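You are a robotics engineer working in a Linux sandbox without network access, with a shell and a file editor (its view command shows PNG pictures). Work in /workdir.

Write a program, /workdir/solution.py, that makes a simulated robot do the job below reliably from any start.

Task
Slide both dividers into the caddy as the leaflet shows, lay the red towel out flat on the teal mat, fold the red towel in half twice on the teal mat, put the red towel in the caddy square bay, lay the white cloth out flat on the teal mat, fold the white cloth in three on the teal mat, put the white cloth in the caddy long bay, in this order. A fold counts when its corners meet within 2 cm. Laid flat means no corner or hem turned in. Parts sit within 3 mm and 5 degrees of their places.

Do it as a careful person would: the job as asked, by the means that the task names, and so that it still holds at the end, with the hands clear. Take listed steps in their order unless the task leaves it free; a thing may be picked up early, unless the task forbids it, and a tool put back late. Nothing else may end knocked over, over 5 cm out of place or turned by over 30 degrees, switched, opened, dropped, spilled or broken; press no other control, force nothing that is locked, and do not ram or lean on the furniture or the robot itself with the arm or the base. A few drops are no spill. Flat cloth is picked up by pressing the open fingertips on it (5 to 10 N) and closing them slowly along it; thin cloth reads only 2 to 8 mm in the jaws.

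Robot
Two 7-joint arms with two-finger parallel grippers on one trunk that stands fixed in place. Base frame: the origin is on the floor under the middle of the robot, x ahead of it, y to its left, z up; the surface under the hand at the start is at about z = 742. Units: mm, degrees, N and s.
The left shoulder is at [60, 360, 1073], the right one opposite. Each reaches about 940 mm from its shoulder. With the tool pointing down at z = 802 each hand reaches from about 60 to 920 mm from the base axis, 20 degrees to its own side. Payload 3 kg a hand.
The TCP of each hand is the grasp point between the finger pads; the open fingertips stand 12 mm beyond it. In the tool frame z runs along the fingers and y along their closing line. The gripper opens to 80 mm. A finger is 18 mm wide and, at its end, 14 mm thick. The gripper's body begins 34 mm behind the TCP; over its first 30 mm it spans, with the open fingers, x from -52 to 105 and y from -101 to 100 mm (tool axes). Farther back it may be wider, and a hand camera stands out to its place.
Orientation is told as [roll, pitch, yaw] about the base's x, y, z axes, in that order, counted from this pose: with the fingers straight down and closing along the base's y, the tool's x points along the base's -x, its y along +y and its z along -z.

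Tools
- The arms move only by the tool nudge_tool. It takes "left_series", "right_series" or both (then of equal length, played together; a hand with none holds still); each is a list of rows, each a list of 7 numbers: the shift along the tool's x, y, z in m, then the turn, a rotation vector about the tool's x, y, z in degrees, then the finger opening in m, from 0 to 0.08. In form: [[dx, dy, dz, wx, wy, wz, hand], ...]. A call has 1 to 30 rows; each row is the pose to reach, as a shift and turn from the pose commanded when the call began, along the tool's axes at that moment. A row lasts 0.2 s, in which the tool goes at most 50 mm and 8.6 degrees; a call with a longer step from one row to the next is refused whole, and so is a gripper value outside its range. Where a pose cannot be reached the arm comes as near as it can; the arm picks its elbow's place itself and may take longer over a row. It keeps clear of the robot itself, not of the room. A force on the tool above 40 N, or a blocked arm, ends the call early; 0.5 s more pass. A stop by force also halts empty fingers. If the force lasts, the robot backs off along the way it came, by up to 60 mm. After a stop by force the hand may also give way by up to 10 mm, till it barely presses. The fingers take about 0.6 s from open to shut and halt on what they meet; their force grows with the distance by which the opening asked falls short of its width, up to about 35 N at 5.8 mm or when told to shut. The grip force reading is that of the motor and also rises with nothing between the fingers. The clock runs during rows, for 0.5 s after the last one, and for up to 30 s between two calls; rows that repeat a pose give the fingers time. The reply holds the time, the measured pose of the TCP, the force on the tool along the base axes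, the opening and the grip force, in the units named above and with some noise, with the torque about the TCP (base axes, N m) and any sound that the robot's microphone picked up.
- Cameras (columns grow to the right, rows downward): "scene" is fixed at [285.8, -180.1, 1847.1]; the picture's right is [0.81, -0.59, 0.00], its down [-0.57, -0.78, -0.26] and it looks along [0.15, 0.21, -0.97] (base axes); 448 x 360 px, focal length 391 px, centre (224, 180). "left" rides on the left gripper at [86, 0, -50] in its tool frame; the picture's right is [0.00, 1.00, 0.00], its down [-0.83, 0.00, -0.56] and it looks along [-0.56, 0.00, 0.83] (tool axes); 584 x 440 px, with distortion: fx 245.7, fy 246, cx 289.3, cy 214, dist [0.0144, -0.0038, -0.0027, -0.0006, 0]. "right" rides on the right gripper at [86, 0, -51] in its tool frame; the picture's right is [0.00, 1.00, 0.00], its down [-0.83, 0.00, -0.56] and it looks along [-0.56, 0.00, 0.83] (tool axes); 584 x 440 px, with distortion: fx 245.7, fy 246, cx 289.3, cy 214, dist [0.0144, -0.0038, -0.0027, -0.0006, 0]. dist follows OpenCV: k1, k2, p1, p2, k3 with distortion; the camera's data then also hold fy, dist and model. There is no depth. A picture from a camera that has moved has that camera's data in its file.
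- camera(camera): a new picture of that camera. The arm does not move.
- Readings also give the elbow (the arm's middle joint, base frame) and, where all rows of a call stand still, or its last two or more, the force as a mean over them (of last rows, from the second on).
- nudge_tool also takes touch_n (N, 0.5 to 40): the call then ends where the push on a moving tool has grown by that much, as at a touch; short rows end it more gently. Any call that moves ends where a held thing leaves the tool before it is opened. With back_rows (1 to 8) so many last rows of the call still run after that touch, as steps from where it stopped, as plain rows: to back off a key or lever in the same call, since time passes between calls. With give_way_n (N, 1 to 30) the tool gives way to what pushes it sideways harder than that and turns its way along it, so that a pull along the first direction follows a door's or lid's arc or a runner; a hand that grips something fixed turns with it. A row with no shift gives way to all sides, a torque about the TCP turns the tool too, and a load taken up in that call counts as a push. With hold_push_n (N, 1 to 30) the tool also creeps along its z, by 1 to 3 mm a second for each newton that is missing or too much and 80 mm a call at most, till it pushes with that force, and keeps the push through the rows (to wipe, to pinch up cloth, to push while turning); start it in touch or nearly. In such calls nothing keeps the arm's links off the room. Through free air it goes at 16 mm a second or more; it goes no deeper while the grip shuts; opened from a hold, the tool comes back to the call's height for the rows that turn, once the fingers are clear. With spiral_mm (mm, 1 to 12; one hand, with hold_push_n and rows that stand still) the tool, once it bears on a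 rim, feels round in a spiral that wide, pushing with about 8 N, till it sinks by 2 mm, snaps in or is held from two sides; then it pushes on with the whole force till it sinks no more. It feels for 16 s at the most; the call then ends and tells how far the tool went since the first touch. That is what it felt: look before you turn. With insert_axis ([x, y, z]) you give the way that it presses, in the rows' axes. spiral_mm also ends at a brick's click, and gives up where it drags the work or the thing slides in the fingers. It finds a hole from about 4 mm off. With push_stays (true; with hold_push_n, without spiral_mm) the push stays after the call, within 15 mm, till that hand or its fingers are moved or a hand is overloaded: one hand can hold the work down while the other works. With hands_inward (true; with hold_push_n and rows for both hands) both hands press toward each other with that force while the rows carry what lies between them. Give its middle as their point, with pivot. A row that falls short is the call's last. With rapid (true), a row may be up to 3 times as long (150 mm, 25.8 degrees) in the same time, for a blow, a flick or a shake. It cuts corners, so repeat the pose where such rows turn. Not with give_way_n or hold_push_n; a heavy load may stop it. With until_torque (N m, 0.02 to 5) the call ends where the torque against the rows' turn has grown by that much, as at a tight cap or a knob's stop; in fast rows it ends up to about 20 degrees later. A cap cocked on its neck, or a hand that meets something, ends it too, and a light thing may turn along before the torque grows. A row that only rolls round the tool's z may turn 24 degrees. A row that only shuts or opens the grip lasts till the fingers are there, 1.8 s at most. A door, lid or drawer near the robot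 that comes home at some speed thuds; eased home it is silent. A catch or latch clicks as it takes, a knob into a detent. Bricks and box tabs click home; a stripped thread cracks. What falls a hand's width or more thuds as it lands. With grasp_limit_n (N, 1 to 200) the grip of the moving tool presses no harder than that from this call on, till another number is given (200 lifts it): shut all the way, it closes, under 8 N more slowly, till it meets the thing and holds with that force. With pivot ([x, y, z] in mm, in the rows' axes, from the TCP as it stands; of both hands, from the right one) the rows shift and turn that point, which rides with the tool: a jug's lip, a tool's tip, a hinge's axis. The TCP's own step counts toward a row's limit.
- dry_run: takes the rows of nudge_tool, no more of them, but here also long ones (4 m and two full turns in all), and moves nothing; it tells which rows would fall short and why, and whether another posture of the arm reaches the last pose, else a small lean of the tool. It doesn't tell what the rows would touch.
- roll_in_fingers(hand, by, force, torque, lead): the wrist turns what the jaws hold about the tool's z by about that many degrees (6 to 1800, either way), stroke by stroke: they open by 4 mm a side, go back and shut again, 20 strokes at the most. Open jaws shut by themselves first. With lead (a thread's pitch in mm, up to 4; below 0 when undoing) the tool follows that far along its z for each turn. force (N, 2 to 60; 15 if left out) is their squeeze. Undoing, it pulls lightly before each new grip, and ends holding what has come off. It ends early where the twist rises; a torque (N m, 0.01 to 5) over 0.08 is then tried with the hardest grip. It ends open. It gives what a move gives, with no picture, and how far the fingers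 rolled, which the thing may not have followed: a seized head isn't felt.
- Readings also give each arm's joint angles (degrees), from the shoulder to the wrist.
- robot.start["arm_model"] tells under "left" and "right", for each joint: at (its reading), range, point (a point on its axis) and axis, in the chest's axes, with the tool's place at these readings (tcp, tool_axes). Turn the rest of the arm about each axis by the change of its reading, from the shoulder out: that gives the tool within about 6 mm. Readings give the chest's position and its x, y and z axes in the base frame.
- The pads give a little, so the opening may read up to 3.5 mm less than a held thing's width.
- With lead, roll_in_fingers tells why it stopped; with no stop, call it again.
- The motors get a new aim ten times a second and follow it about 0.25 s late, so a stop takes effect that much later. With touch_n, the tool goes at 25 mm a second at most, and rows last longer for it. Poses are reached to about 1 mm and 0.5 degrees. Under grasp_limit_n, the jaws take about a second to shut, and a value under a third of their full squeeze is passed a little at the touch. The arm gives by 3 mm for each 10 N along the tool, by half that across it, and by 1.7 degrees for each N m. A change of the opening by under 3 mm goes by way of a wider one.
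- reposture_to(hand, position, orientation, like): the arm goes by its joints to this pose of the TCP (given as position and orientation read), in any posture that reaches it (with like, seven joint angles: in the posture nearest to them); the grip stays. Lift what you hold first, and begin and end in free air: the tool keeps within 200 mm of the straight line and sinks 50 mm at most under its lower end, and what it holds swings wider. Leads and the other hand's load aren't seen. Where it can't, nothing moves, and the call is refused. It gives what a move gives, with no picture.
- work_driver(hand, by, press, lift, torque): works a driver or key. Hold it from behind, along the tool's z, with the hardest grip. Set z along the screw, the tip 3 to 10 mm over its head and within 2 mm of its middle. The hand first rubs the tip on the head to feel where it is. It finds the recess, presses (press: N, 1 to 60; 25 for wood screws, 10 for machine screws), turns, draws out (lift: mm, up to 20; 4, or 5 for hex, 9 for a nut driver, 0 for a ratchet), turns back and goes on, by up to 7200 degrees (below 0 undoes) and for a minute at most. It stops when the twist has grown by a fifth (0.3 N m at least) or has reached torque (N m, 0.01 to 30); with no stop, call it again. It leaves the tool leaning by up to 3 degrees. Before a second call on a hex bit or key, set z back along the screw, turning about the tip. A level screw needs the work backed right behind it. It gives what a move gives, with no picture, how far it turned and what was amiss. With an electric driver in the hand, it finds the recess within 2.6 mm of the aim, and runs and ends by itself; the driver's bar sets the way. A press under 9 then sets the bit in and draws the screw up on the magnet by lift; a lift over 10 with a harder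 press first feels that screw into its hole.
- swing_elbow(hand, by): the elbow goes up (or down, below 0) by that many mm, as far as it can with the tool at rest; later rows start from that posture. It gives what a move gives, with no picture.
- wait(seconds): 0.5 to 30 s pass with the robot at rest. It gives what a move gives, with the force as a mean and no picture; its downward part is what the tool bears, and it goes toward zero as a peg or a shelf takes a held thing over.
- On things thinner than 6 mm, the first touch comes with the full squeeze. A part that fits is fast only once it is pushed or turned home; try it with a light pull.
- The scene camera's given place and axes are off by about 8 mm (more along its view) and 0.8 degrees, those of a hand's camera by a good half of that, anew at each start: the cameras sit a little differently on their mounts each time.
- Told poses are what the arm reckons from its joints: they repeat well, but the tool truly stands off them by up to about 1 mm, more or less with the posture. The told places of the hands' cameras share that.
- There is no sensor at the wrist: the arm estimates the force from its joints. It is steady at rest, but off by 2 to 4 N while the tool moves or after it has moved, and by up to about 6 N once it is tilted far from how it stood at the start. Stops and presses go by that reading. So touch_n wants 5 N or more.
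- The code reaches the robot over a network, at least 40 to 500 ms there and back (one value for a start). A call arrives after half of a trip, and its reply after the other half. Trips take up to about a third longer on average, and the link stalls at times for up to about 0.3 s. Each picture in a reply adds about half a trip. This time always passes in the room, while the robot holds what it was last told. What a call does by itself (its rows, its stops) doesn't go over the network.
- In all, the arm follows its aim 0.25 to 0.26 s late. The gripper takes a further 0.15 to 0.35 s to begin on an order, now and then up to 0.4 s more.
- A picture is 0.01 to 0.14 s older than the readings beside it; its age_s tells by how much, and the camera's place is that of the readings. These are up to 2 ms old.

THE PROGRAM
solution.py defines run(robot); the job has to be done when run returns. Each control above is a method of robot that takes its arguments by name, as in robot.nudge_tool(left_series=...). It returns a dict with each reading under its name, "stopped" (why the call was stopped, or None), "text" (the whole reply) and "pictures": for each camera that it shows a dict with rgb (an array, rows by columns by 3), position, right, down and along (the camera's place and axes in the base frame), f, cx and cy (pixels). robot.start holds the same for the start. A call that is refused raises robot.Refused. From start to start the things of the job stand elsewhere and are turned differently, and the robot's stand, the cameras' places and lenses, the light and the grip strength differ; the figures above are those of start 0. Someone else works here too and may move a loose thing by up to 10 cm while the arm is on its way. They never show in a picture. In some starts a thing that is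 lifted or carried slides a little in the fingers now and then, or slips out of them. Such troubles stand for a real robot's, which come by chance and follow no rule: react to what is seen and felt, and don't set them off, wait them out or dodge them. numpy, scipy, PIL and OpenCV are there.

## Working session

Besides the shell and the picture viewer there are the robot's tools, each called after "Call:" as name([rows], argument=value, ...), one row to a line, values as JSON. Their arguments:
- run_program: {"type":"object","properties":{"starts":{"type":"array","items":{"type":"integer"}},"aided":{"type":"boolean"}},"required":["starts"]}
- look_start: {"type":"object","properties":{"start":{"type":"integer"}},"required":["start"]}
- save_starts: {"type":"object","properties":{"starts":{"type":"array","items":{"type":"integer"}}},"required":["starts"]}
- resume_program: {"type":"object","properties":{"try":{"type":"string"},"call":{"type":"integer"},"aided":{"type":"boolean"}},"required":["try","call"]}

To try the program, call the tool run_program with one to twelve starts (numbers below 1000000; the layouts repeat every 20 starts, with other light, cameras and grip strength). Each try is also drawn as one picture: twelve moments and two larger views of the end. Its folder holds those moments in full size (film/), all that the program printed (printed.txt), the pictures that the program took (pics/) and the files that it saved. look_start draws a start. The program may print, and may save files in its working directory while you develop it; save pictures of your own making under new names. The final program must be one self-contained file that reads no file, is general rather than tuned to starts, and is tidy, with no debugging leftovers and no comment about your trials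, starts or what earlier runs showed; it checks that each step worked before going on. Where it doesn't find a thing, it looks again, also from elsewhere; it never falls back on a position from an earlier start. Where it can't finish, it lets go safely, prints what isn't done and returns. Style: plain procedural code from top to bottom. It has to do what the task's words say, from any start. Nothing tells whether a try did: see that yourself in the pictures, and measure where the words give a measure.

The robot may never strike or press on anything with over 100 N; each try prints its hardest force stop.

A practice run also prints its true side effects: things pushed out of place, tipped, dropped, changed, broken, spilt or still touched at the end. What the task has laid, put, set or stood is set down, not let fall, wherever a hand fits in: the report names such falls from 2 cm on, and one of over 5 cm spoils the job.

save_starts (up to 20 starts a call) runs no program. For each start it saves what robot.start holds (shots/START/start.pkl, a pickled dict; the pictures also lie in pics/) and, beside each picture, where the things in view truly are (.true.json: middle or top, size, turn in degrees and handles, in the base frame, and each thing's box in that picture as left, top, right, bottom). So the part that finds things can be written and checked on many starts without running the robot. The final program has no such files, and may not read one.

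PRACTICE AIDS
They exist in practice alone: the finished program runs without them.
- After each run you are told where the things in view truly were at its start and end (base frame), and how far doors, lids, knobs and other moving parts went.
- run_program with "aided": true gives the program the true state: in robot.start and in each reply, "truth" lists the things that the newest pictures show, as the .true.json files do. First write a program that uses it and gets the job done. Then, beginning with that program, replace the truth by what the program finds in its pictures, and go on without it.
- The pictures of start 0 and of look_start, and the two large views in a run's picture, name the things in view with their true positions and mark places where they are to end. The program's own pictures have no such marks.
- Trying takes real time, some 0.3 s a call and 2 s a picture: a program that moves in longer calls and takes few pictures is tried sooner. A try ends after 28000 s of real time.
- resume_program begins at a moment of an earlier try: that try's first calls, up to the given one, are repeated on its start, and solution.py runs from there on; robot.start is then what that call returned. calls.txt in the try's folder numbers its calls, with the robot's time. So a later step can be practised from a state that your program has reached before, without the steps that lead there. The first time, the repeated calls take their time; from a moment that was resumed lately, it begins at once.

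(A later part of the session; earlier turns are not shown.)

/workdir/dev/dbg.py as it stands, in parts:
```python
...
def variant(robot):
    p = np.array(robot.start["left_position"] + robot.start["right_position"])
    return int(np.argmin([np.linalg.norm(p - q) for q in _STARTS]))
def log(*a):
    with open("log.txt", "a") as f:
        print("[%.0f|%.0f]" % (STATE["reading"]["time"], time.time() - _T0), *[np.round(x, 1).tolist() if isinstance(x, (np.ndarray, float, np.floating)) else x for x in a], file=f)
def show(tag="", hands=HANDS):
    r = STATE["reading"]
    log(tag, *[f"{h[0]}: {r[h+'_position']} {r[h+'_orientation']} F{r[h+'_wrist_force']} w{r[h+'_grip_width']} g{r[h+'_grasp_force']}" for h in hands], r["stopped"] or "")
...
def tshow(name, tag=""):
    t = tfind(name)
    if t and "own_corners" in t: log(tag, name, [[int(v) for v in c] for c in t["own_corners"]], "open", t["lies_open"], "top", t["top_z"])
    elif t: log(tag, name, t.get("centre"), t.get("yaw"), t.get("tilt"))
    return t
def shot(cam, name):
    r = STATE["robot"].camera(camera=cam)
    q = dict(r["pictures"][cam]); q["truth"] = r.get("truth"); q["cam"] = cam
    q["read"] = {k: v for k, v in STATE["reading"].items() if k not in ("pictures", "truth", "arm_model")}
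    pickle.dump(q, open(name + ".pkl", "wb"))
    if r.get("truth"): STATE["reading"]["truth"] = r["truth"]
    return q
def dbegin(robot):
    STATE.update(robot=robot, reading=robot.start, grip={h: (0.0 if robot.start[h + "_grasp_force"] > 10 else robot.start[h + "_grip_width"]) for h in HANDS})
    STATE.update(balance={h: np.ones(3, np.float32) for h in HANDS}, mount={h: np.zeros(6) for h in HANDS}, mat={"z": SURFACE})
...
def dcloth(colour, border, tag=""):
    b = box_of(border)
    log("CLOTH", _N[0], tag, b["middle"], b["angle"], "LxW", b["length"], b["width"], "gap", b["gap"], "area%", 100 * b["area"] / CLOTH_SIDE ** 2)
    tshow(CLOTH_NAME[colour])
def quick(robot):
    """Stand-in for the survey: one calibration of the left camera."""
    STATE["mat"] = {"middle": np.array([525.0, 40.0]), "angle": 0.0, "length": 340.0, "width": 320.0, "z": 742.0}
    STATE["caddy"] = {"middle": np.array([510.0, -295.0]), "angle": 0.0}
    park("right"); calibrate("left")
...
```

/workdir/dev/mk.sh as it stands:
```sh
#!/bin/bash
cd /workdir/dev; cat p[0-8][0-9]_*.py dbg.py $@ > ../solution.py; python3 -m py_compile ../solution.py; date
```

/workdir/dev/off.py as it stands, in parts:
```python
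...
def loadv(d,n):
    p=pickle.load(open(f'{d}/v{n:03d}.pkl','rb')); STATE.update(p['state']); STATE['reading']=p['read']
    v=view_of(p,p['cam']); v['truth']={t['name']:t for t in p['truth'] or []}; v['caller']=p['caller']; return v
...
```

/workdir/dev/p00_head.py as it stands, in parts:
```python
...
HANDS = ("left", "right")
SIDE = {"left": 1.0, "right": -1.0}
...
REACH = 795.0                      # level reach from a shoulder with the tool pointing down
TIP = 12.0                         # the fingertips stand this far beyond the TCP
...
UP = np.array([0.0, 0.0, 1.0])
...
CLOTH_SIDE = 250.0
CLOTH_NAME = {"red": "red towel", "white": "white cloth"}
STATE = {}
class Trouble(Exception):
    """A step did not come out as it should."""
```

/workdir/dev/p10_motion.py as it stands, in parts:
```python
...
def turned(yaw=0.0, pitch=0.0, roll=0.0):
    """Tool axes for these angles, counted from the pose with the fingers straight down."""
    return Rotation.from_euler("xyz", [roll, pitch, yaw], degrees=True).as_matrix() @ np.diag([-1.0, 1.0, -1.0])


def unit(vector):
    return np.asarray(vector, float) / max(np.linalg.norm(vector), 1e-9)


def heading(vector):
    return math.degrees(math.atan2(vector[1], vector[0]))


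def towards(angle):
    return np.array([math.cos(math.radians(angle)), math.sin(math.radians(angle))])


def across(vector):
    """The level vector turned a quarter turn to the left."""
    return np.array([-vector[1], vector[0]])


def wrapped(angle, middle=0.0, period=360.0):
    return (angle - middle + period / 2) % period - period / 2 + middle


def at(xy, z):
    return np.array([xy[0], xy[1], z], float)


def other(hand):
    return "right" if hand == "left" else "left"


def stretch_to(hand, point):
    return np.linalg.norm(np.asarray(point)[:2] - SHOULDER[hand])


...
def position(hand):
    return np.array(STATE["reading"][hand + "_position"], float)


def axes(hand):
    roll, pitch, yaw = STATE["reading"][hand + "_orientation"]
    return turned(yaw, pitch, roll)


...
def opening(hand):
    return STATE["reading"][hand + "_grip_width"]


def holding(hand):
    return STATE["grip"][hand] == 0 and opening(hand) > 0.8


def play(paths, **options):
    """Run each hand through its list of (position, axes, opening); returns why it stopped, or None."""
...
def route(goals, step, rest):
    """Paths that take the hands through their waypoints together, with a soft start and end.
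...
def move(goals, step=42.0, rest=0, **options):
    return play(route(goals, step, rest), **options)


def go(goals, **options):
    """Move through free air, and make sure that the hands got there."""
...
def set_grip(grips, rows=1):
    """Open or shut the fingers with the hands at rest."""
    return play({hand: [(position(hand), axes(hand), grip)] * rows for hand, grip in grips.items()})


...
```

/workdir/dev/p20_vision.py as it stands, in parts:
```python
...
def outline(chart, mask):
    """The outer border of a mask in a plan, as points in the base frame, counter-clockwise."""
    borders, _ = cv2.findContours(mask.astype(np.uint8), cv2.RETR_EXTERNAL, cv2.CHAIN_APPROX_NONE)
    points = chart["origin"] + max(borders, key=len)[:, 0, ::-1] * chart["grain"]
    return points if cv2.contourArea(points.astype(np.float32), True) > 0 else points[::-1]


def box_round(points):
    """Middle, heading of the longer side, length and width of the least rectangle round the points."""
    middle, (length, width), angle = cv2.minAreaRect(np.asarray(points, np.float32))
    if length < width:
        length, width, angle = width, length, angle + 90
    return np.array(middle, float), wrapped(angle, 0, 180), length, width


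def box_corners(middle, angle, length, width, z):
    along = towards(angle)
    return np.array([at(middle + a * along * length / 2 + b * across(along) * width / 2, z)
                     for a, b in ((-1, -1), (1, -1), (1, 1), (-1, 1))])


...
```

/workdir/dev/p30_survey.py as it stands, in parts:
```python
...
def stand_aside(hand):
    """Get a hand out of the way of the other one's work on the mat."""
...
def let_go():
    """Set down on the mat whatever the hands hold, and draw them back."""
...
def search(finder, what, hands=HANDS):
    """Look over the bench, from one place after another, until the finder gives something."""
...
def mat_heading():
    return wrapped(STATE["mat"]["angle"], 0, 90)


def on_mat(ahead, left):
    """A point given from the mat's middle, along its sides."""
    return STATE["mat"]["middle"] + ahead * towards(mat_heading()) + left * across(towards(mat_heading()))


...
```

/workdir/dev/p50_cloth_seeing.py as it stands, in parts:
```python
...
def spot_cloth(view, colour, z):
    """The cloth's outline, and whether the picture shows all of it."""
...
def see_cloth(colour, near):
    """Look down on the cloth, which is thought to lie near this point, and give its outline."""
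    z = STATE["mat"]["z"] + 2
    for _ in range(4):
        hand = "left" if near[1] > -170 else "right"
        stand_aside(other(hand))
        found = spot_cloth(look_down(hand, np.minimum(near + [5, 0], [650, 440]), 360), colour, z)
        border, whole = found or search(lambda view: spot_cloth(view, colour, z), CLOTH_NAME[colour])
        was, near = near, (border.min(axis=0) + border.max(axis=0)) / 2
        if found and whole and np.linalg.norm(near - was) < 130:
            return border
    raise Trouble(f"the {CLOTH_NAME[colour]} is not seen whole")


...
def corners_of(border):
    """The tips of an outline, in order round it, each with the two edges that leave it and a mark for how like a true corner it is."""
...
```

```bash
cd /workdir/dev; cp p60_cloth.py old_p60_a.txt; cat > p60_cloth.py <<'E'


# ---------------------------------------------------------------- handling cloth
TUNE = dict(push=7, rows=10, wide=44.0, back=8, lean=0, free=0, rounds=6, rub=6)


def over_mat(xy, height):
    """The place for the TCP that has the fingertips this high over the mat's level."""
    return at(xy, STATE["mat"]["z"] + TIP + height)


def work_place():
    """The middle of a cloth that is laid out: a little to the left, which keeps the right hand off the caddy."""
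    return on_mat(-5, 18)


def easy_yaw(hand, closing):
    """The yaw, easiest on the wrist, that has the fingers close along this direction."""
    return wrapped(heading(closing) + 90, -45 * SIDE[hand], 180)


def upright(hand, yaw):
    """Tool axes for work on the mat, with the camera lifted a little so that it clears the caddy."""
    return turned(yaw, 7.0 if hand == "right" else TUNE["lean"])


def touch_down(spots, wide):
    """Bring the fingertips to just over the cloth; spots maps a hand to its point and yaw."""
    go({hand: [(at(position(hand), max(position(hand)[2], over_mat(xy, 90)[2])),), (over_mat(xy, 90), upright(hand, yaw), wide),
               (over_mat(xy, 32),)] for hand, (xy, yaw) in spots.items()}, rest=1)
    move({hand: (over_mat(xy, 8), upright(hand, yaw)) for hand, (xy, yaw) in spots.items()}, step=5.0, touch_n=12)


def press_through(rows, push):
    """Keep the fingertips pressed on the cloth through these rows of (point, opening), more lightly after a jolt."""
    poses = {hand: axes(hand) for hand in rows}
    for _ in range(5):
        why = play({hand: [(at(xy, position(hand)[2]), poses[hand], grip) for xy, grip in each[:1] * 5 + each]
                    for hand, each in rows.items()}, hold_push_n=push)
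        if not why:
            return
        show("JOLT", list(rows))  #D
        row = re.search(r"row (\d+)", why)
        done = max(int(row.group(1)) - 7, 0) if row else 0
        rows = {hand: each[min(done, len(each) - 1):] for hand, each in rows.items()}
        push = max(push - 1.5, 3.0)


def pinch(spots, wide):
    """Press the open fingertips on the cloth and close them slowly along it; spots maps a hand to its point and yaw."""
    touch_down(spots, wide)
    press_through({hand: [(xy, grip) for grip in [*np.linspace(wide, 0, TUNE["rows"] + 1)[1:], 0.0]] for hand, (xy, _) in spots.items()},
                  TUNE["push"]) if False else None  #D
    press_through({hand: [(xy, grip) for grip in [*np.linspace(wide, 0, TUNE["rows"] + 1), 0.0]] for hand, (xy, _) in spots.items()},
                  TUNE["push"])
    set_grip({hand: 0.0 for hand in spots})
    show("pinched", list(spots))  #D
    move({hand: (position(hand) + 10 * UP, None, 0.0) for hand in spots}, step=5.0, rest=2)
    log("raised", *[opening(hand) for hand in spots])  #D
    if not all(holding(hand) for hand in spots):
        move({hand: (position(hand) - 6 * UP,) for hand in spots}, step=5.0)
        release(spots)
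        raise Trouble("the fingers did not catch the cloth")


def stroke(lines):
    """Press the shut fingertips on the cloth and slide it along; lines maps a hand to its start, end and yaw."""
    touch_down({hand: (start, yaw) for hand, (start, _, yaw) in lines.items()}, 0.0)
    count = int(np.clip(max(np.linalg.norm(end - start) for start, end, _ in lines.values()) / 6, 4, 22))
    press_through({hand: [(start + (end - start) * share, 0.0) for share in [*np.linspace(0, 1, count + 1), 1]]
                   for hand, (start, end, _) in lines.items()}, TUNE["rub"])
    show("stroked", list(lines))  #D
    move({hand: (position(hand) + 60 * UP,) for hand in lines}, step=20.0)


def carry(goals, step=24.0, rest=0):
    """Move with cloth in the fingers."""
    paths = route(goals, step, rest)
    for _ in range(3):
        why = play(paths)
        if not all(holding(hand) for hand in goals):
            raise Trouble("the cloth slipped out of the fingers")
        if not why:
            return
        show("carry stopped")  #D
        reached = int(np.argmin(sum(np.linalg.norm([row[0] - position(hand) for row in path], axis=1) for hand, path in paths.items())))
        paths = {hand: path[reached:] for hand, path in paths.items()}
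    raise Trouble(why)


def release(hands, wide=40.0):
    """Open the fingers and draw them up out of the cloth."""
    play({hand: [(position(hand), axes(hand), wide)] * 2 + [(position(hand) + rise * UP, axes(hand), wide) for rise in (4, 12, 28, 55)]
          for hand in hands})


def side_by_side(middle, gap, height, turn):
    """Waypoints for both hands, this far apart about a point, with their cameras outward."""
    return {hand: (over_mat(middle + SIDE[hand] * gap / 2 * across(towards(turn)), height), upright(hand, turn - 90 * SIDE[hand]))
            for hand in HANDS}


def together(*steps):
    return {hand: [step[hand] for step in steps] for hand in HANDS}


def hands_gap():
    return np.linalg.norm(position("left") - position("right"))


def pinch_spot(border, tip, closing, wide):
    """The spot nearest to a tip of the outline at which both open fingertips stand on the cloth, or None."""
    shape = border.astype(np.float32)
    feet = [a * (wide / 2 + 13) * closing + b * 10 * across(closing) for a in (-1, 1) for b in (-1, 1)]
    shifts = np.array(list(itertools.product(np.arange(-66, 67, 3.0), repeat=2)))
    for shift in shifts[np.argsort(np.linalg.norm(shifts, axis=1))]:
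        if all(cv2.pointPolygonTest(shape, tuple(tip + shift + foot), False) > 0 for foot in feet):
            return tip + shift
    return None


def trail(border, corner, height):
    """Pinch the cloth near a corner and trail it slantwise across the mat, which opens out its far end."""
    closing = across(corner["inward"])
    spot = pinch_spot(border, corner["tip"], closing, TUNE["wide"])
    if spot is None:
        spot = (corner["tip"] + border.mean(axis=0)) / 2
    hand = "left" if spot[1] > 60 else "right"
    stand_aside(other(hand))
    pinch({hand: (spot, easy_yaw(hand, closing))}, TUNE["wide"])
    start, end = on_mat(85, 55), on_mat(-135, -125)
    if height > 100:
        start = on_mat(100, 110)
    carry({hand: [(over_mat(spot + 25 * unit(start - spot), height),), (over_mat(start, height),), (over_mat(end + [20, 20], 26),),
                  (over_mat(end, 8),)]}, rest=1)
    release([hand])
    return work_place()


def lay_out(hem):
    """Lift the cloth by the two corners of a hem, draw the hem straight, and trail the cloth onto the mat."""
    turn = hem["turn"]
    pinch({hand: (hem[hand], turn - 90 * SIDE[hand]) for hand in HANDS}, TUNE["wide"])
    way = -towards(mat_heading()) * np.sign(hem["inward"] @ towards(turn))
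    end = work_place() + (CLOTH_SIDE / 2 - TUNE["wide"]) * way
    start, gap, held = end - 255 * way, hands_gap(), (hem["left"] + hem["right"]) / 2
    carry(together(*[side_by_side(held + (start - held) * share, gap, 90 + 155 * share, turn + (mat_heading() - turn) * share)
                     for share in np.linspace(0, 1, 5)]), step=30.0)
    move(side_by_side(start, CLOTH_SIDE - 10, 245, mat_heading()), step=4.0, touch_n=6)
    gap = hands_gap() - 7
    log("gap", gap)  #D
    steps = [(-245, 240), (-25, 40)] + ([(TUNE["back"], 24), (0, 5)] if TUNE["free"] != 2 else [(10, 30)])
    carry(together(*[side_by_side(end + ahead * way, gap, height, mat_heading()) for ahead, height in steps]), step=22.0, rest=1)
    shot("left", "laid%d" % STATE["reading"]["time"])  #D
    if TUNE["free"] == 1:
        set_grip({hand: 16.0 for hand in HANDS}, 2)
        press_through({hand: [(position(hand)[:2] + 16 * share * way, 16 + 40 * share) for share in [*np.linspace(0, 1, 8), 1, 1]]
                       for hand in HANDS}, 5)
        release(HANDS, 56.0)
    else:
        release(HANDS, 50.0)
    return work_place()


def best_hem(border, corners):
    """The two corners most likely to be the ends of one hem that both hands can take, with a mark for how doubtful that is."""
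    hems = []
    for first, second in itertools.permutations(corners, 2):
        chord = second["tip"] - first["tip"]
        length, inward = np.linalg.norm(chord), across(unit(chord))
        turn = wrapped(heading(chord) - 90, 32, 180)
        if not 0.76 * CLOTH_SIDE < length < 1.1 * CLOTH_SIDE or not -50 < turn < 115:
            continue
        between = np.roll(border, -first["index"], axis=0)[:(second["index"] - first["index"]) % len(border)]
        bulge = (between - first["tip"]) @ inward
        doubt = (first["flaw"] + second["flaw"] + abs(length - CLOTH_SIDE) / 25 + max(-bulge.min() - 4, 0) / 8
                 + max(bulge.max() - 12, 0) / 20 + abs(turn) / 120 + (inward @ towards(turn) > 0) * 0.6)
        if doubt > 9:
            continue
        tips = sorted((first["tip"], second["tip"]), key=lambda tip: -tip @ across(towards(turn)))
        spots = {hand: pinch_spot(border, tip, inward, TUNE["wide"]) for hand, tip in zip(HANDS, tips)}
        if any(spot is None or stretch_to(hand, spot) > REACH - 15 or (spot - on_mat(0, 0)) @ towards(mat_heading()) > 115
               for hand, spot in spots.items()) or np.linalg.norm(spots["left"] - spots["right"]) < 170:
            continue
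        doubt += sum(max(np.linalg.norm(spots[hand] - tip) - 42, 0) for hand, tip in zip(HANDS, tips)) / 15
        hems.append(dict(spots, turn=turn, inward=inward, doubt=doubt))
    return min(hems, key=lambda hem: hem["doubt"], default=None)


def box_of(border):
    """The least rectangle round an outline, and how far its worst corner is from the outline."""
    middle, angle, length, width = box_round(border)
    gaps = [np.linalg.norm(border - corner[:2], axis=1).min() for corner in box_corners(middle, angle, length, width, 0)]
    return {"middle": middle, "angle": angle, "length": length, "width": width, "gap": max(gaps),
            "area": cv2.contourArea(border.astype(np.float32))}


def lies_flat(border):
    box = box_of(border)
    return box["width"] > CLOTH_SIDE - 9 and box["gap"] < 12 and box["area"] > 0.94 * CLOTH_SIDE ** 2


def smooth(border, side):
    """Stroke the two corners of the far hem (side 1) or the near hem (side -1) outward."""
    box = box_of(border)
    turn = wrapped(box["angle"], mat_heading(), 90)
    lines = {}
    for hand in HANDS:
        ahead, aside = side * towards(turn), SIDE[hand] * across(towards(turn))
        tip = border[np.argmax(border @ (ahead + aside))]
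        start = tip - 12 * ahead - 16 * aside
        lines[hand] = (start, start + 15 * ahead + 6 * aside, turn - 90 * SIDE[hand])
    stroke(lines)


def flatten(colour, near):
    smoothed = 0
    for _ in range(TUNE["rounds"]):
        border = see_cloth(colour, near)
        near, box, corners = border.mean(axis=0), box_of(border), corners_of(border)
        dcloth(colour, border)  #D
        away = np.linalg.norm(near - work_place())
        if lies_flat(border) and away < 35:
            return border
        hem = best_hem(border, corners)
        try:
            if away < 50 and box["area"] > 0.85 * CLOTH_SIDE ** 2 and box["gap"] < 24 and smoothed < 2:
                log("TAUT")  #D
                smooth(border, (1, -1)[smoothed])
                smoothed += 1
            elif away > 170:
                corner = max(corners, key=lambda corner: corner["tip"] @ towards(mat_heading() - 50) - 6 * corner["flaw"])
                log("DRAW", corner["tip"], corner["flaw"])  #D
                near = trail(border, corner, 28)
            elif hem and hem["doubt"] < 6:
                log("LAY", *hem.values())  #D
                near, smoothed = lay_out(hem), 0
            else:
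                corner = min(corners, key=lambda corner: corner["flaw"])
                log("LIFT", corner["tip"], corner["flaw"])  #D
                near = trail(border, corner, 180)
        except Trouble as trouble:
            print(f"{CLOTH_NAME[colour]}: {trouble}")
            log("TROUBLE", trouble); show()  #D
            let_go()
    raise Trouble(f"the {CLOTH_NAME[colour]} does not lie flat")


def crease_spots(box, ahead):
    """Where the hands pinch a square cloth at its two sides, this far ahead of its middle."""
    turn = wrapped(box["angle"], 0, 90)
    middle = box["middle"] + ahead * towards(turn)
    return {hand: (middle + SIDE[hand] * (CLOTH_SIDE / 2 - 18) * across(towards(turn)), turn - 90 * SIDE[hand]) for hand in HANDS}, turn


def fold_in_half(box):
    """Lift the cloth along its middle until both halves hang, and trail it back onto the mat."""
    spots, turn = crease_spots(box, 0)
    pinch(spots, TUNE["wide"])
    way = towards(mat_heading())
    gap, end = hands_gap() + 2, work_place() + 70 * way
    carry(together(side_by_side(box["middle"], gap, 70, turn), side_by_side(end - 175 * way, gap, 135, mat_heading())))
    carry(together(*[side_by_side(end + ahead * way, gap, height, mat_heading()) for ahead, height in ((-165, 130), (-20, 16), (0, 6))]),
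          step=18.0, rest=1)
    release(HANDS)
    return end - 50 * way


def fold_across(box):
    """Fold the doubled cloth again, lifting it by its middle with one hand."""
    along = towards(wrapped(box["angle"], 90, 180))
    stand_aside("left")
    pinch({"right": (box["middle"], easy_yaw("right", along))}, TUNE["wide"] + 10)
    way, end = -across(towards(mat_heading())), on_mat(0, -40)
    carry({"right": [(over_mat(box["middle"], 80),), (over_mat(end - 175 * way, 140), turned(easy_yaw("right", way)))]})
    shot("scene", "hang%d" % STATE["reading"]["time"])  #D
    carry({"right": [(over_mat(end + ahead * way, height),) for ahead, height in ((-165, 135), (-20, 20), (0, 9))]}, step=18.0, rest=1)
    release(["right"])
    return end - 50 * way


def fold_in_three(box):
    """Pinch the cloth a third of the way in and draw that crease over to the opposite hem."""
    spots, turn = crease_spots(box, CLOTH_SIDE / 6)
    pinch(spots, TUNE["wide"])
    gap, way = hands_gap() + 2, -towards(turn)
    end = box["middle"] + (CLOTH_SIDE / 2 - 20) * way
    carry(together(*[side_by_side(end + ahead * way, gap, height, turn) for ahead, height in ((-130, 30), (-75, 42), (-25, 24), (0, 7))]),
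          step=16.0, rest=1)
    release(HANDS)
    return end - 30 * way
E
python3 - <<'E'
s=open('/workdir/dev/p60_cloth.py').read()
a=s.index('    press_through({hand: [(xy, grip) for grip in [*np.linspace(wide, 0, TUNE["rows"] + 1)[1:], 0.0]]'); b=s.index('#D\n',a)+3
open('/workdir/dev/p60_cloth.py','w').write(s[:a]+s[b:])
s=open('/workdir/dev/dbg.py').read().replace('"open", t["lies_open"]','"open", 100*t["lies_open"]'); open('/workdir/dev/dbg.py','w').write(s)
s=open('/workdir/dev/p50_cloth_seeing.py').read().replace('''        if found and whole and np.linalg.norm(near - was) < 130:''','''        if found and whole and np.linalg.norm(near - was) < 110:'''); open('/workdir/dev/p50_cloth_seeing.py','w').write(s)
E
cat > e13.py <<'E'
def run(robot):
    dbegin(robot); v=variant(robot)
    col=('red','white')[v%2]; k=v//2
    TUNE.update(rounds=7, free=k%3, lean=(10,0)[k//3])
    log(col,TUNE)
    try:
        quick(robot)
        b=flatten(col,np.array([450.0,310.0]) if col=='red' else np.array([620.0,300.0]))
        for f in ((fold_in_half,fold_across) if col=='red' else (fold_in_three,)):
            near=f(box_of(b)); b=see_cloth(col,near); dcloth(col,b,f.__name__)
    except Trouble as t:
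        print('FAILED',t)
E
./mk.sh e13.py; cat > /tmp/a.py <<'E'
exec(open('/workdir/dev/off.py').read())
import time
for d,n,col in (('runs/012_start0',5,'red'),('runs/012_start5',5,'white'),('runs/012_start5',8,'white'),('runs/013_start10',1,'red'),('runs/013_start0',2,'red')):
    v=loadv(d,n); b,_=spot_cloth(v,col,744); cs=corners_of(b); t=time.time()
    c=max(cs,key=lambda corner: corner["tip"] @ towards(- 50) - 6 * corner["flaw"])
    print(c['tip'],pinch_spot(b,c['tip'],across(c['inward']),44),best_hem(b,cs),time.time()-t)
E
python3 /tmp/a.py
```

```text
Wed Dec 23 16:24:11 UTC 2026
[504.55 230.26] [483.55 266.26] None 0.003360748291015625
[703.55 212.57] [667.55 254.57] None 0.0052492618560791016
[635.14 -77.38] [635.14 -23.38] None 0.017724990844726562
[598.8  -99.34] [571.8  -75.34] {'left': array([572.75, 125.8 ]), 'right': array([565.8 , -81.34]), 'turn': -2.370581968556195, 'inward': array([-1.  ,  0.04]), 'doubt': np.float64(5.187673682183626)} 0.012458324432373047
[556.03 -10.1 ] [526.03   4.9 ] {'left': array([295.08,  72.3 ]), 'right': array([485.56, 132.37]), 'turn': 107.61905899330293, 'inward': array([ 0.3 , -0.95]), 'doubt': np.float64(3.2633058833981177)} 0.012322425842285156
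```

```bash
cd /workdir/dev; sed -i 's/or (spot - on_mat(0, 0)) @ towards(mat_heading()) > 115$/or not -165 < (spot - on_mat(0, 0)) @ towards(mat_heading()) < 125/' p60_cloth.py; cat > /tmp/a.py <<'E'
exec(open('/workdir/dev/off.py').read())
for d,n,col in (('runs/012_start5',8,'white'),('runs/012_start7',8,'white'),('runs/012_start7',9,'white')):
    v=loadv(d,n); b,_=spot_cloth(v,col,744); cs=corners_of(b)
    print([(c['tip'].round().tolist(),round(c['flaw'],1)) for c in cs],best_hem(b,cs))
E
python3 /tmp/a.py; ./mk.sh e13.py
```

```text
[([468.0, -14.0], np.float64(1.4)), ([635.0, -77.0], np.float64(0.6)), ([700.0, 152.0], np.float64(0.5)), ([459.0, 166.0], np.float64(0.9))] None
[([453.0, -13.0], np.float64(0.4)), ([641.0, -76.0], np.float64(1.1)), ([704.0, 158.0], np.float64(0.8)), ([463.0, 180.0], np.float64(0.5))] {'left': array([476.81,  22.91]), 'right': array([644.04, -33.96]), 'turn': 71.53178205051722, 'inward': array([0.32, 0.95]), 'doubt': np.float64(5.908305567667045)}
[([422.0, -43.0], np.float64(1.3)), ([640.0, -90.0], np.float64(2.2)), ([674.0, 148.0], np.float64(0.5)), ([415.0, 150.0], np.float64(1.3))] {'left': array([637.72, 127.25]), 'right': array([627.75, -60.18]), 'turn': -8.10844082394803, 'inward': array([-0.99,  0.14]), 'doubt': np.float64(5.632465096706227)}
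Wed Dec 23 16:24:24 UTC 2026
```

Call:
run_program(starts=[0,1,2,3,4,5,6,7,8,9,10,11], aided=true)

```text
start 0: the program ran to its end; ended at 274 s after 90 calls; force stops 0; side effects: none; picture: runs/014_start0/film.png
truly, at the start (base frame, mm): long divider middle [510.0, 476.0, 769.0], turned -90.0 degrees; short divider middle [510.0, 417.0, 769.0], turned -90.0 degrees; red towel middle [449.0, 309.0, 756.0], its own corners [[382.0, 377.0, 753.0], [386.0, 242.0, 742.0], [508.0, 230.0, 749.0], [533.0, 359.0, 741.0]], 31% lying open; teal mat top [525.0, 40.0, 742.0], turned -90.0 degrees; caddy square bay top [457.0, -232.0, 744.0], turned -90.0 degrees; white cloth middle [624.0, 300.0, 755.0], its own corners [[575.0, 381.0, 741.0], [577.0, 242.0, 741.0], [705.0, 211.0, 741.0], [681.0, 391.0, 741.0]], 36% lying open; caddy long bay top [510.0, -382.0, 744.0], turned -90.0 degrees; caddy middle [510.0, -295.0, 760.0], turned -90.0 degrees; leaflet middle [883.0, -29.0, 873.0], turned -98.0 degrees
truly, at the end (base frame, mm): long divider middle [510.0, 476.0, 769.0], turned -90.0 degrees; short divider middle [510.0, 417.0, 769.0], turned -90.0 degrees; red towel middle [428.0, -78.0, 758.0], its own corners [[498.0, -57.0, 747.0], [385.0, -99.0, 743.0], [507.0, -44.0, 743.0], [433.0, -4.0, 750.0]], 20% lying open; teal mat top [525.0, 40.0, 742.0], turned -90.0 degrees; caddy square bay top [457.0, -232.0, 744.0], turned -90.0 degrees; white cloth middle [628.0, 292.0, 754.0], its own corners [[573.0, 386.0, 741.0], [593.0, 216.0, 741.0], [709.0, 202.0, 741.0], [679.0, 393.0, 741.0]], 40% lying open; caddy long bay top [510.0, -382.0, 744.0], turned -90.0 degrees; caddy middle [510.0, -295.0, 760.0], turned -90.0 degrees
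red towel: the fingers did not catch the cloth
red towel: the fingers did not catch the cloth
FAILED the red towel does not lie flat

start 1: the program ran to its end; ended at 230 s after 71 calls; force stops 2, the hardest at 51 N; side effects: none; picture: runs/014_start1/film.png
truly, at the start (base frame, mm): long divider middle [510.0, 476.0, 769.0], turned -90.0 degrees; short divider middle [510.0, 417.0, 769.0], turned -90.0 degrees; red towel middle [449.0, 310.0, 756.0], its own corners [[382.0, 377.0, 753.0], [386.0, 243.0, 742.0], [508.0, 230.0, 749.0], [533.0, 359.0, 741.0]], 31% lying open; teal mat top [525.0, 40.0, 742.0], turned -90.0 degrees; caddy square bay top [458.0, -232.0, 744.0], turned -90.0 degrees; white cloth middle [624.0, 300.0, 755.0], its own corners [[575.0, 381.0, 741.0], [577.0, 242.0, 741.0], [705.0, 212.0, 741.0], [681.0, 391.0, 741.0]], 36% lying open; caddy long bay top [510.0, -382.0, 744.0], turned -90.0 degrees; caddy middle [510.0, -295.0, 760.0], turned -90.0 degrees; leaflet middle [869.0, -161.0, 873.0], turned -82.0 degrees; stock carton middle [915.0, 500.0, 795.0], turned -94.0 degrees
truly, at the end (base frame, mm): long divider middle [510.0, 476.0, 769.0], turned -90.0 degrees; short divider middle [510.0, 417.0, 769.0], turned -90.0 degrees; red towel middle [449.0, 310.0, 756.0], its own corners [[382.0, 377.0, 753.0], [386.0, 243.0, 742.0], [508.0, 230.0, 749.0], [533.0, 359.0, 741.0]], 31% lying open; teal mat top [525.0, 40.0, 742.0], turned -90.0 degrees; caddy square bay top [458.0, -232.0, 744.0], turned -90.0 degrees; white cloth middle [443.0, -18.0, 753.0], its own corners [[455.0, -24.0, 743.0], [533.0, 22.0, 752.0], [498.0, 107.0, 743.0], [493.0, -46.0, 743.0]], 34% lying open; caddy long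 bay top [510.0, -382.0, 744.0], turned -90.0 degrees; caddy middle [510.0, -295.0, 760.0], turned -90.0 degrees
white cloth: stopped in row 17 (right hand): the force on the tool passed its limit at 48 N (the readings are from after the stop) (hand on the other arm); the commanded pose is now the measured one
white cloth: stopped in row 22 (left hand): the force on the tool passed its limit at 51 N (the readings are from after the stop) (hand on the other arm); the commanded pose is now the measured one
FAILED the white cloth does not lie flat

start 2: the program ran to its end; ended at 247 s after 84 calls; force stops 0; side effects: none; picture: runs/014_start2/film.png
truly, at the start (base frame, mm): long divider middle [510.0, 476.0, 769.0], turned -90.0 degrees; short divider middle [510.0, 417.0, 769.0], turned -90.0 degrees; red towel middle [449.0, 310.0, 756.0], its own corners [[382.0, 377.0, 753.0], [386.0, 243.0, 742.0], [508.0, 230.0, 749.0], [533.0, 359.0, 741.0]], 31% lying open; teal mat top [525.0, 40.0, 742.0], turned -90.0 degrees; caddy square bay top [458.0, -232.0, 744.0], turned -90.0 degrees; white cloth middle [624.0, 300.0, 755.0], its own corners [[575.0, 381.0, 741.0], [577.0, 242.0, 741.0], [705.0, 212.0, 741.0], [681.0, 391.0, 741.0]], 36% lying open; caddy long bay top [510.0, -382.0, 744.0], turned -90.0 degrees; caddy middle [510.0, -295.0, 760.0], turned -90.0 degrees
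truly, at the end (base frame, mm): long divider middle [510.0, 476.0, 769.0], turned -90.0 degrees; short divider middle [510.0, 417.0, 769.0], turned -90.0 degrees; red towel middle [427.0, -18.0, 752.0], its own corners [[465.0, 59.0, 743.0], [444.0, 66.0, 753.0], [447.0, -69.0, 759.0], [446.0, 20.0, 748.0]], 34% lying open; teal mat top [525.0, 40.0, 742.0], turned -90.0 degrees; caddy square bay top [458.0, -232.0, 744.0], turned -90.0 degrees; white cloth middle [627.0, 292.0, 754.0], its own corners [[575.0, 386.0, 741.0], [593.0, 216.0, 741.0], [710.0, 203.0, 741.0], [680.0, 393.0, 741.0]], 40% lying open; caddy long bay top [510.0, -382.0, 744.0], turned -90.0 degrees; caddy middle [510.0, -295.0, 760.0], turned -90.0 degrees
red towel: the fingers did not catch the cloth
red towel: the fingers did not catch the cloth
FAILED the red towel does not lie flat

start 3: the program ran to its end; ended at 113 s after 55 calls; force stops 0; side effects: none; picture: runs/014_start3/film.png
truly, at the start (base frame, mm): long divider middle [510.0, 476.0, 769.0], turned -90.0 degrees; short divider middle [510.0, 417.0, 769.0], turned -90.0 degrees; red towel middle [449.0, 309.0, 756.0], its own corners [[382.0, 377.0, 753.0], [386.0, 242.0, 742.0], [508.0, 230.0, 749.0], [533.0, 359.0, 741.0]], 31% lying open; teal mat top [525.0, 40.0, 742.0], turned -90.0 degrees; caddy square bay top [457.0, -232.0, 744.0], turned -90.0 degrees; white cloth middle [624.0, 300.0, 755.0], its own corners [[575.0, 381.0, 741.0], [577.0, 242.0, 741.0], [705.0, 211.0, 741.0], [681.0, 391.0, 741.0]], 36% lying open; caddy long bay top [510.0, -382.0, 744.0], turned -90.0 degrees; caddy middle [510.0, -295.0, 760.0], turned -90.0 degrees; leaflet middle [865.0, 2.0, 873.0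], turned -102.0 degrees; stock carton middle [915.0, 500.0, 795.0], turned -94.0 degrees
truly, at the end (base frame, mm): long divider middle [510.0, 476.0, 769.0], turned -90.0 degrees; short divider middle [510.0, 417.0, 769.0], turned -90.0 degrees; red towel middle [449.0, 309.0, 756.0], its own corners [[382.0, 377.0, 753.0], [386.0, 242.0, 742.0], [508.0, 230.0, 749.0], [533.0, 359.0, 741.0]], 31% lying open; teal mat top [525.0, 40.0, 742.0], turned -90.0 degrees; caddy square bay top [457.0, -232.0, 744.0], turned -90.0 degrees; white cloth middle [441.0, 6.0, 752.0], its own corners [[549.0, 94.0, 743.0], [442.0, 93.0, 744.0], [412.0, -140.0, 741.0], [539.0, 14.0, 743.0]], 39% lying open; caddy long bay top [510.0, -382.0, 744.0], turned -90.0 degrees; caddy middle [510.0, -295.0, 760.0], turned -90.0 degrees
white cloth: a hand did not get to its place
white cloth: a hand did not get to its place
white cloth: a hand did not get to its place
white cloth: a hand did not get to its place
white cloth: a hand did not get to its place
white cloth: a hand did not get to its place
FAILED the white cloth does not lie flat

start 4: the program ran to its end; ended at 262 s after 85 calls; force stops 0; side effects: none; picture: runs/014_start4/film.png
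truly, at the start (base frame, mm): long divider middle [510.0, 476.0, 769.0], turned -90.0 degrees; short divider middle [510.0, 417.0, 769.0], turned -90.0 degrees; red towel middle [449.0, 310.0, 756.0], its own corners [[382.0, 377.0, 753.0], [386.0, 243.0, 742.0], [508.0, 230.0, 749.0], [533.0, 359.0, 741.0]], 31% lying open; teal mat top [525.0, 40.0, 742.0], turned -90.0 degrees; caddy square bay top [458.0, -232.0, 744.0], turned -90.0 degrees; white cloth middle [624.0, 300.0, 755.0], its own corners [[575.0, 381.0, 741.0], [577.0, 242.0, 741.0], [705.0, 212.0, 741.0], [681.0, 391.0, 741.0]], 36% lying open; caddy long bay top [510.0, -382.0, 744.0], turned -90.0 degrees; caddy middle [510.0, -295.0, 760.0], turned -90.0 degrees
truly, at the end (base frame, mm): long divider middle [510.0, 476.0, 769.0], turned -90.0 degrees; short divider middle [510.0, 417.0, 769.0], turned -90.0 degrees; red towel middle [485.0, 17.0, 754.0], its own corners [[618.0, -27.0, 743.0], [396.0, -91.0, 758.0], [499.0, 93.0, 747.0], [521.0, 57.0, 743.0]], 54% lying open; teal mat top [525.0, 40.0, 742.0], turned -90.0 degrees; caddy square bay top [458.0, -232.0, 744.0], turned -90.0 degrees; white cloth middle [629.0, 289.0, 754.0], its own corners [[572.0, 390.0, 741.0], [612.0, 211.0, 741.0], [714.0, 201.0, 741.0], [678.0, 393.0, 741.0]], 42% lying open; caddy long bay top [510.0, -382.0, 744.0], turned -90.0 degrees; caddy middle [510.0, -295.0, 760.0], turned -90.0 degrees
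red towel: the fingers did not catch the cloth
FAILED the red towel does not lie flat

start 5: the program ran to its end; ended at 262 s after 90 calls; force stops 0; side effects: none; picture: runs/014_start5/film.png
truly, at the start (base frame, mm): long divider middle [510.0, 476.0, 769.0], turned -90.0 degrees; short divider middle [510.0, 417.0, 769.0], turned -90.0 degrees; red towel middle [449.0, 310.0, 756.0], its own corners [[382.0, 377.0, 753.0], [386.0, 243.0, 742.0], [508.0, 230.0, 749.0], [533.0, 359.0, 741.0]], 31% lying open; teal mat top [525.0, 40.0, 742.0], turned -90.0 degrees; caddy square bay top [458.0, -232.0, 744.0], turned -90.0 degrees; white cloth middle [624.0, 300.0, 755.0], its own corners [[575.0, 381.0, 741.0], [577.0, 242.0, 741.0], [705.0, 212.0, 741.0], [681.0, 391.0, 741.0]], 36% lying open; caddy long bay top [510.0, -382.0, 744.0], turned -90.0 degrees; caddy middle [510.0, -295.0, 760.0], turned -90.0 degrees; leaflet middle [880.0, 42.0, 873.0], turned -87.0 degrees
truly, at the end (base frame, mm): long divider middle [510.0, 476.0, 769.0], turned -90.0 degrees; short divider middle [510.0, 417.0, 769.0], turned -90.0 degrees; red towel middle [449.0, 310.0, 756.0], its own corners [[382.0, 377.0, 753.0], [386.0, 243.0, 742.0], [508.0, 230.0, 749.0], [533.0, 359.0, 741.0]], 31% lying open; teal mat top [525.0, 40.0, 742.0], turned -90.0 degrees; caddy square bay top [458.0, -232.0, 744.0], turned -90.0 degrees; white cloth middle [421.0, -20.0, 755.0], its own corners [[490.0, 16.0, 745.0], [425.0, 63.0, 743.0], [452.0, -59.0, 743.0], [475.0, 14.0, 763.0]], 29% lying open; caddy long bay top [510.0, -382.0, 744.0], turned -90.0 degrees; caddy middle [510.0, -295.0, 760.0], turned -90.0 degrees
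FAILED the white cloth does not lie flat

start 6: the program ran to its end; ended at 259 s after 90 calls; force stops 2, the hardest at 40 N; side effects: none; picture: runs/014_start6/film.png
truly, at the start (base frame, mm): long divider middle [510.0, 476.0, 769.0], turned -90.0 degrees; short divider middle [510.0, 417.0, 769.0], turned -90.0 degrees; red towel middle [449.0, 309.0, 756.0], its own corners [[382.0, 377.0, 753.0], [386.0, 242.0, 742.0], [508.0, 230.0, 749.0], [533.0, 359.0, 741.0]], 31% lying open; teal mat top [525.0, 40.0, 742.0], turned -90.0 degrees; caddy square bay top [457.0, -232.0, 744.0], turned -90.0 degrees; white cloth middle [624.0, 300.0, 755.0], its own corners [[575.0, 381.0, 741.0], [577.0, 242.0, 741.0], [705.0, 211.0, 741.0], [681.0, 391.0, 741.0]], 36% lying open; caddy long bay top [510.0, -382.0, 744.0], turned -90.0 degrees; leaflet middle [825.0, 55.0, 873.0], turned -90.0 degrees; caddy middle [510.0, -295.0, 760.0], turned -90.0 degrees
truly, at the end (base frame, mm): long divider middle [510.0, 476.0, 769.0], turned -90.0 degrees; short divider middle [510.0, 417.0, 769.0], turned -90.0 degrees; red towel middle [420.0, -60.0, 754.0], its own corners [[386.0, -80.0, 772.0], [409.0, -63.0, 799.0], [514.0, -49.0, 765.0], [485.0, 41.0, 743.0]], 29% lying open; teal mat top [525.0, 40.0, 742.0], turned -90.0 degrees; caddy square bay top [457.0, -232.0, 744.0], turned -90.0 degrees; white cloth middle [630.0, 290.0, 754.0], its own corners [[575.0, 387.0, 741.0], [606.0, 209.0, 742.0], [712.0, 200.0, 741.0], [677.0, 395.0, 741.0]], 41% lying open; caddy middle [510.0, -295.0, 760.0], turned -90.0 degrees; leaflet middle [825.0, 55.0, 873.0], turned -90.0 degrees
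red towel: the fingers did not catch the cloth
FAILED the red towel does not lie flat

start 7: the program ran to its end; ended at 284 s after 87 calls; force stops 0; side effects: none; picture: runs/014_start7/film.png
truly, at the start (base frame, mm): long divider middle [510.0, 476.0, 769.0], turned -90.0 degrees; short divider middle [510.0, 417.0, 769.0], turned -90.0 degrees; red towel middle [449.0, 309.0, 756.0], its own corners [[382.0, 377.0, 753.0], [386.0, 242.0, 742.0], [508.0, 230.0, 749.0], [533.0, 359.0, 741.0]], 31% lying open; teal mat top [525.0, 40.0, 742.0], turned -90.0 degrees; caddy square bay top [457.0, -232.0, 744.0], turned -90.0 degrees; white cloth middle [624.0, 300.0, 755.0], its own corners [[575.0, 381.0, 741.0], [577.0, 242.0, 741.0], [705.0, 211.0, 741.0], [681.0, 391.0, 741.0]], 36% lying open; caddy long bay top [510.0, -382.0, 744.0], turned -90.0 degrees; caddy middle [510.0, -295.0, 760.0], turned -90.0 degrees; leaflet middle [831.0, -100.0, 873.0], turned -90.0 degrees
truly, at the end (base frame, mm): long divider middle [510.0, 476.0, 769.0], turned -90.0 degrees; short divider middle [510.0, 417.0, 769.0], turned -90.0 degrees; red towel middle [449.0, 309.0, 756.0], its own corners [[382.0, 377.0, 753.0], [386.0, 242.0, 742.0], [508.0, 230.0, 749.0], [533.0, 359.0, 741.0]], 31% lying open; teal mat top [525.0, 40.0, 742.0], turned -90.0 degrees; caddy square bay top [457.0, -232.0, 744.0], turned -90.0 degrees; white cloth middle [459.0, -66.0, 753.0], its own corners [[466.0, -82.0, 776.0], [368.0, -84.0, 765.0], [597.0, -79.0, 743.0], [475.0, 42.0, 745.0]], 35% lying open; caddy long bay top [510.0, -382.0, 744.0], turned -90.0 degrees; caddy middle [510.0, -295.0, 760.0], turned -90.0 degrees; leaflet middle [831.0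, -100.0, 873.0], turned -90.0 degrees
white cloth: the fingers did not catch the cloth
white cloth: the fingers did not catch the cloth
white cloth: the fingers did not catch the cloth
FAILED the white cloth does not lie flat

start 8: the program ran to its end; ended at 283 s after 90 calls; force stops 0; side effects: none; picture: runs/014_start8/film.png
truly, at the start (base frame, mm): long divider middle [510.0, 476.0, 769.0], turned -90.0 degrees; short divider middle [510.0, 417.0, 769.0], turned -90.0 degrees; red towel middle [449.0, 310.0, 756.0], its own corners [[382.0, 377.0, 753.0], [386.0, 243.0, 742.0], [508.0, 230.0, 749.0], [533.0, 359.0, 741.0]], 31% lying open; teal mat top [525.0, 40.0, 742.0], turned -90.0 degrees; caddy square bay top [458.0, -232.0, 744.0], turned -90.0 degrees; white cloth middle [624.0, 300.0, 755.0], its own corners [[575.0, 381.0, 741.0], [577.0, 242.0, 741.0], [705.0, 212.0, 741.0], [681.0, 391.0, 741.0]], 36% lying open; caddy long bay top [510.0, -382.0, 744.0], turned -90.0 degrees; caddy middle [510.0, -295.0, 760.0], turned -90.0 degrees
truly, at the end (base frame, mm): long divider middle [510.0, 476.0, 769.0], turned -90.0 degrees; short divider middle [510.0, 417.0, 769.0], turned -90.0 degrees; red towel middle [464.0, -8.0, 754.0], its own corners [[528.0, -17.0, 750.0], [446.0, 1.0, 743.0], [549.0, 0.0, 756.0], [533.0, 102.0, 743.0]], 34% lying open; teal mat top [525.0, 40.0, 742.0], turned -90.0 degrees; caddy square bay top [458.0, -232.0, 744.0], turned -90.0 degrees; white cloth middle [628.0, 292.0, 754.0], its own corners [[570.0, 389.0, 741.0], [598.0, 217.0, 741.0], [710.0, 202.0, 741.0], [679.0, 393.0, 741.0]], 40% lying open; caddy long bay top [510.0, -382.0, 744.0], turned -90.0 degrees; caddy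 middle [510.0, -295.0, 760.0], turned -90.0 degrees; leaflet middle [836.0, -9.0, 873.0], turned -96.0 degrees
FAILED the red towel does not lie flat

start 9: the program ran to its end; ended at 245 s after 90 calls; force stops 2, the hardest at 46 N; side effects: none; picture: runs/014_start9/film.png
truly, at the start (base frame, mm): long divider middle [510.0, 476.0, 769.0], turned -90.0 degrees; short divider middle [510.0, 417.0, 769.0], turned -90.0 degrees; red towel middle [449.0, 309.0, 756.0], its own corners [[382.0, 377.0, 753.0], [386.0, 242.0, 742.0], [508.0, 230.0, 749.0], [533.0, 359.0, 741.0]], 31% lying open; teal mat top [525.0, 40.0, 742.0], turned -90.0 degrees; caddy square bay top [457.0, -232.0, 744.0], turned -90.0 degrees; white cloth middle [624.0, 300.0, 755.0], its own corners [[575.0, 381.0, 741.0], [577.0, 242.0, 741.0], [705.0, 211.0, 741.0], [681.0, 391.0, 741.0]], 36% lying open; caddy long bay top [510.0, -382.0, 744.0], turned -90.0 degrees; leaflet middle [867.0, -61.0, 873.0], turned -94.0 degrees; caddy middle [510.0, -295.0, 760.0], turned -90.0 degrees
truly, at the end (base frame, mm): long divider middle [510.0, 476.0, 769.0], turned -90.0 degrees; short divider middle [510.0, 417.0, 769.0], turned -90.0 degrees; red towel middle [449.0, 309.0, 756.0], its own corners [[382.0, 377.0, 753.0], [386.0, 242.0, 742.0], [508.0, 230.0, 749.0], [533.0, 359.0, 741.0]], 31% lying open; teal mat top [525.0, 40.0, 742.0], turned -90.0 degrees; caddy square bay top [457.0, -232.0, 744.0], turned -90.0 degrees; white cloth middle [455.0, 17.0, 751.0], its own corners [[563.0, 24.0, 753.0], [350.0, -62.0, 743.0], [360.0, 136.0, 752.0], [458.0, 71.0, 743.0]], 64% lying open; caddy long bay top [510.0, -382.0, 744.0], turned -90.0 degrees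; caddy middle [510.0, -295.0, 760.0], turned -90.0 degrees
white cloth: the fingers did not catch the cloth
white cloth: stopped in row 18 (left hand): the force on the tool passed its limit at 46 N (the readings are from after the stop) (hand on the other arm); the commanded pose is now the measured one
FAILED the white cloth does not lie flat

start 10: the program ran to its end; ended at 252 s after 87 calls; force stops 0; side effects: none; picture: runs/014_start10/film.png
truly, at the start (base frame, mm): long divider middle [510.0, 476.0, 769.0], turned -90.0 degrees; short divider middle [510.0, 417.0, 769.0], turned -90.0 degrees; red towel middle [449.0, 309.0, 756.0], its own corners [[382.0, 377.0, 753.0], [386.0, 242.0, 742.0], [508.0, 230.0, 749.0], [533.0, 359.0, 741.0]], 31% lying open; teal mat top [525.0, 40.0, 742.0], turned -90.0 degrees; caddy square bay top [457.0, -232.0, 744.0], turned -90.0 degrees; white cloth middle [624.0, 300.0, 755.0], its own corners [[575.0, 381.0, 741.0], [577.0, 242.0, 741.0], [705.0, 211.0, 741.0], [681.0, 391.0, 741.0]], 36% lying open; caddy long bay top [510.0, -382.0, 744.0], turned -90.0 degrees; caddy middle [510.0, -295.0, 760.0], turned -90.0 degrees; stock carton middle [915.0, 500.0, 795.0], turned -94.0 degrees
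truly, at the end (base frame, mm): long divider middle [510.0, 476.0, 769.0], turned -90.0 degrees; short divider middle [510.0, 417.0, 769.0], turned -90.0 degrees; red towel middle [485.0, -11.0, 752.0], its own corners [[489.0, -15.0, 762.0], [502.0, 117.0, 743.0], [338.0, -59.0, 757.0], [486.0, 76.0, 753.0]], 43% lying open; teal mat top [525.0, 40.0, 742.0], turned -90.0 degrees; caddy square bay top [457.0, -232.0, 744.0], turned -90.0 degrees; white cloth middle [630.0, 283.0, 754.0], its own corners [[530.0, 352.0, 741.0], [610.0, 205.0, 741.0], [721.0, 198.0, 741.0], [676.0, 395.0, 741.0]], 43% lying open; caddy long bay top [510.0, -382.0, 744.0], turned -90.0 degrees; caddy middle [510.0, -295.0, 760.0], turned -90.0 degrees; leaflet middle [810.0, -96.0, 873.0], turned -100.0 degrees
red towel: the fingers did not catch the cloth
FAILED the red towel does not lie flat

start 11: the program ran to its end; ended at 245 s after 87 calls; force stops 0; side effects: none; picture: runs/014_start11/film.png
truly, at the start (base frame, mm): long divider middle [510.0, 476.0, 769.0], turned -90.0 degrees; short divider middle [510.0, 417.0, 769.0], turned -90.0 degrees; red towel middle [449.0, 310.0, 756.0], its own corners [[382.0, 377.0, 753.0], [386.0, 243.0, 742.0], [508.0, 230.0, 749.0], [533.0, 359.0, 741.0]], 31% lying open; teal mat top [525.0, 40.0, 742.0], turned -90.0 degrees; caddy square bay top [458.0, -232.0, 744.0], turned -90.0 degrees; white cloth middle [624.0, 300.0, 755.0], its own corners [[575.0, 381.0, 741.0], [577.0, 242.0, 741.0], [705.0, 212.0, 741.0], [681.0, 391.0, 741.0]], 36% lying open; caddy long bay top [510.0, -382.0, 744.0], turned -90.0 degrees; caddy middle [510.0, -295.0, 760.0], turned -90.0 degrees
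truly, at the end (base frame, mm): long divider middle [510.0, 476.0, 769.0], turned -90.0 degrees; short divider middle [510.0, 417.0, 769.0], turned -90.0 degrees; red towel middle [449.0, 310.0, 756.0], its own corners [[382.0, 377.0, 753.0], [386.0, 243.0, 742.0], [508.0, 230.0, 749.0], [533.0, 359.0, 741.0]], 31% lying open; teal mat top [525.0, 40.0, 742.0], turned -90.0 degrees; caddy square bay top [458.0, -232.0, 744.0], turned -90.0 degrees; white cloth middle [432.0, -6.0, 749.0], its own corners [[352.0, 55.0, 741.0], [459.0, 98.0, 743.0], [536.0, 47.0, 751.0], [370.0, 7.0, 744.0]], 45% lying open; caddy long bay top [510.0, -382.0, 744.0], turned -90.0 degrees; caddy middle [510.0, -295.0, 760.0], turned -90.0 degrees
white cloth: the fingers did not catch the cloth
white cloth: the fingers did not catch the cloth
white cloth: the fingers did not catch the cloth
white cloth: the fingers did not catch the cloth
white cloth: the fingers did not catch the cloth
FAILED the white cloth does not lie flat
```

```bash
cd /workdir; S=128 C=7 python3 dev/sheet.py 14; cat runs/014_*/log.txt | grep -c JOLT
```

```text
3
```

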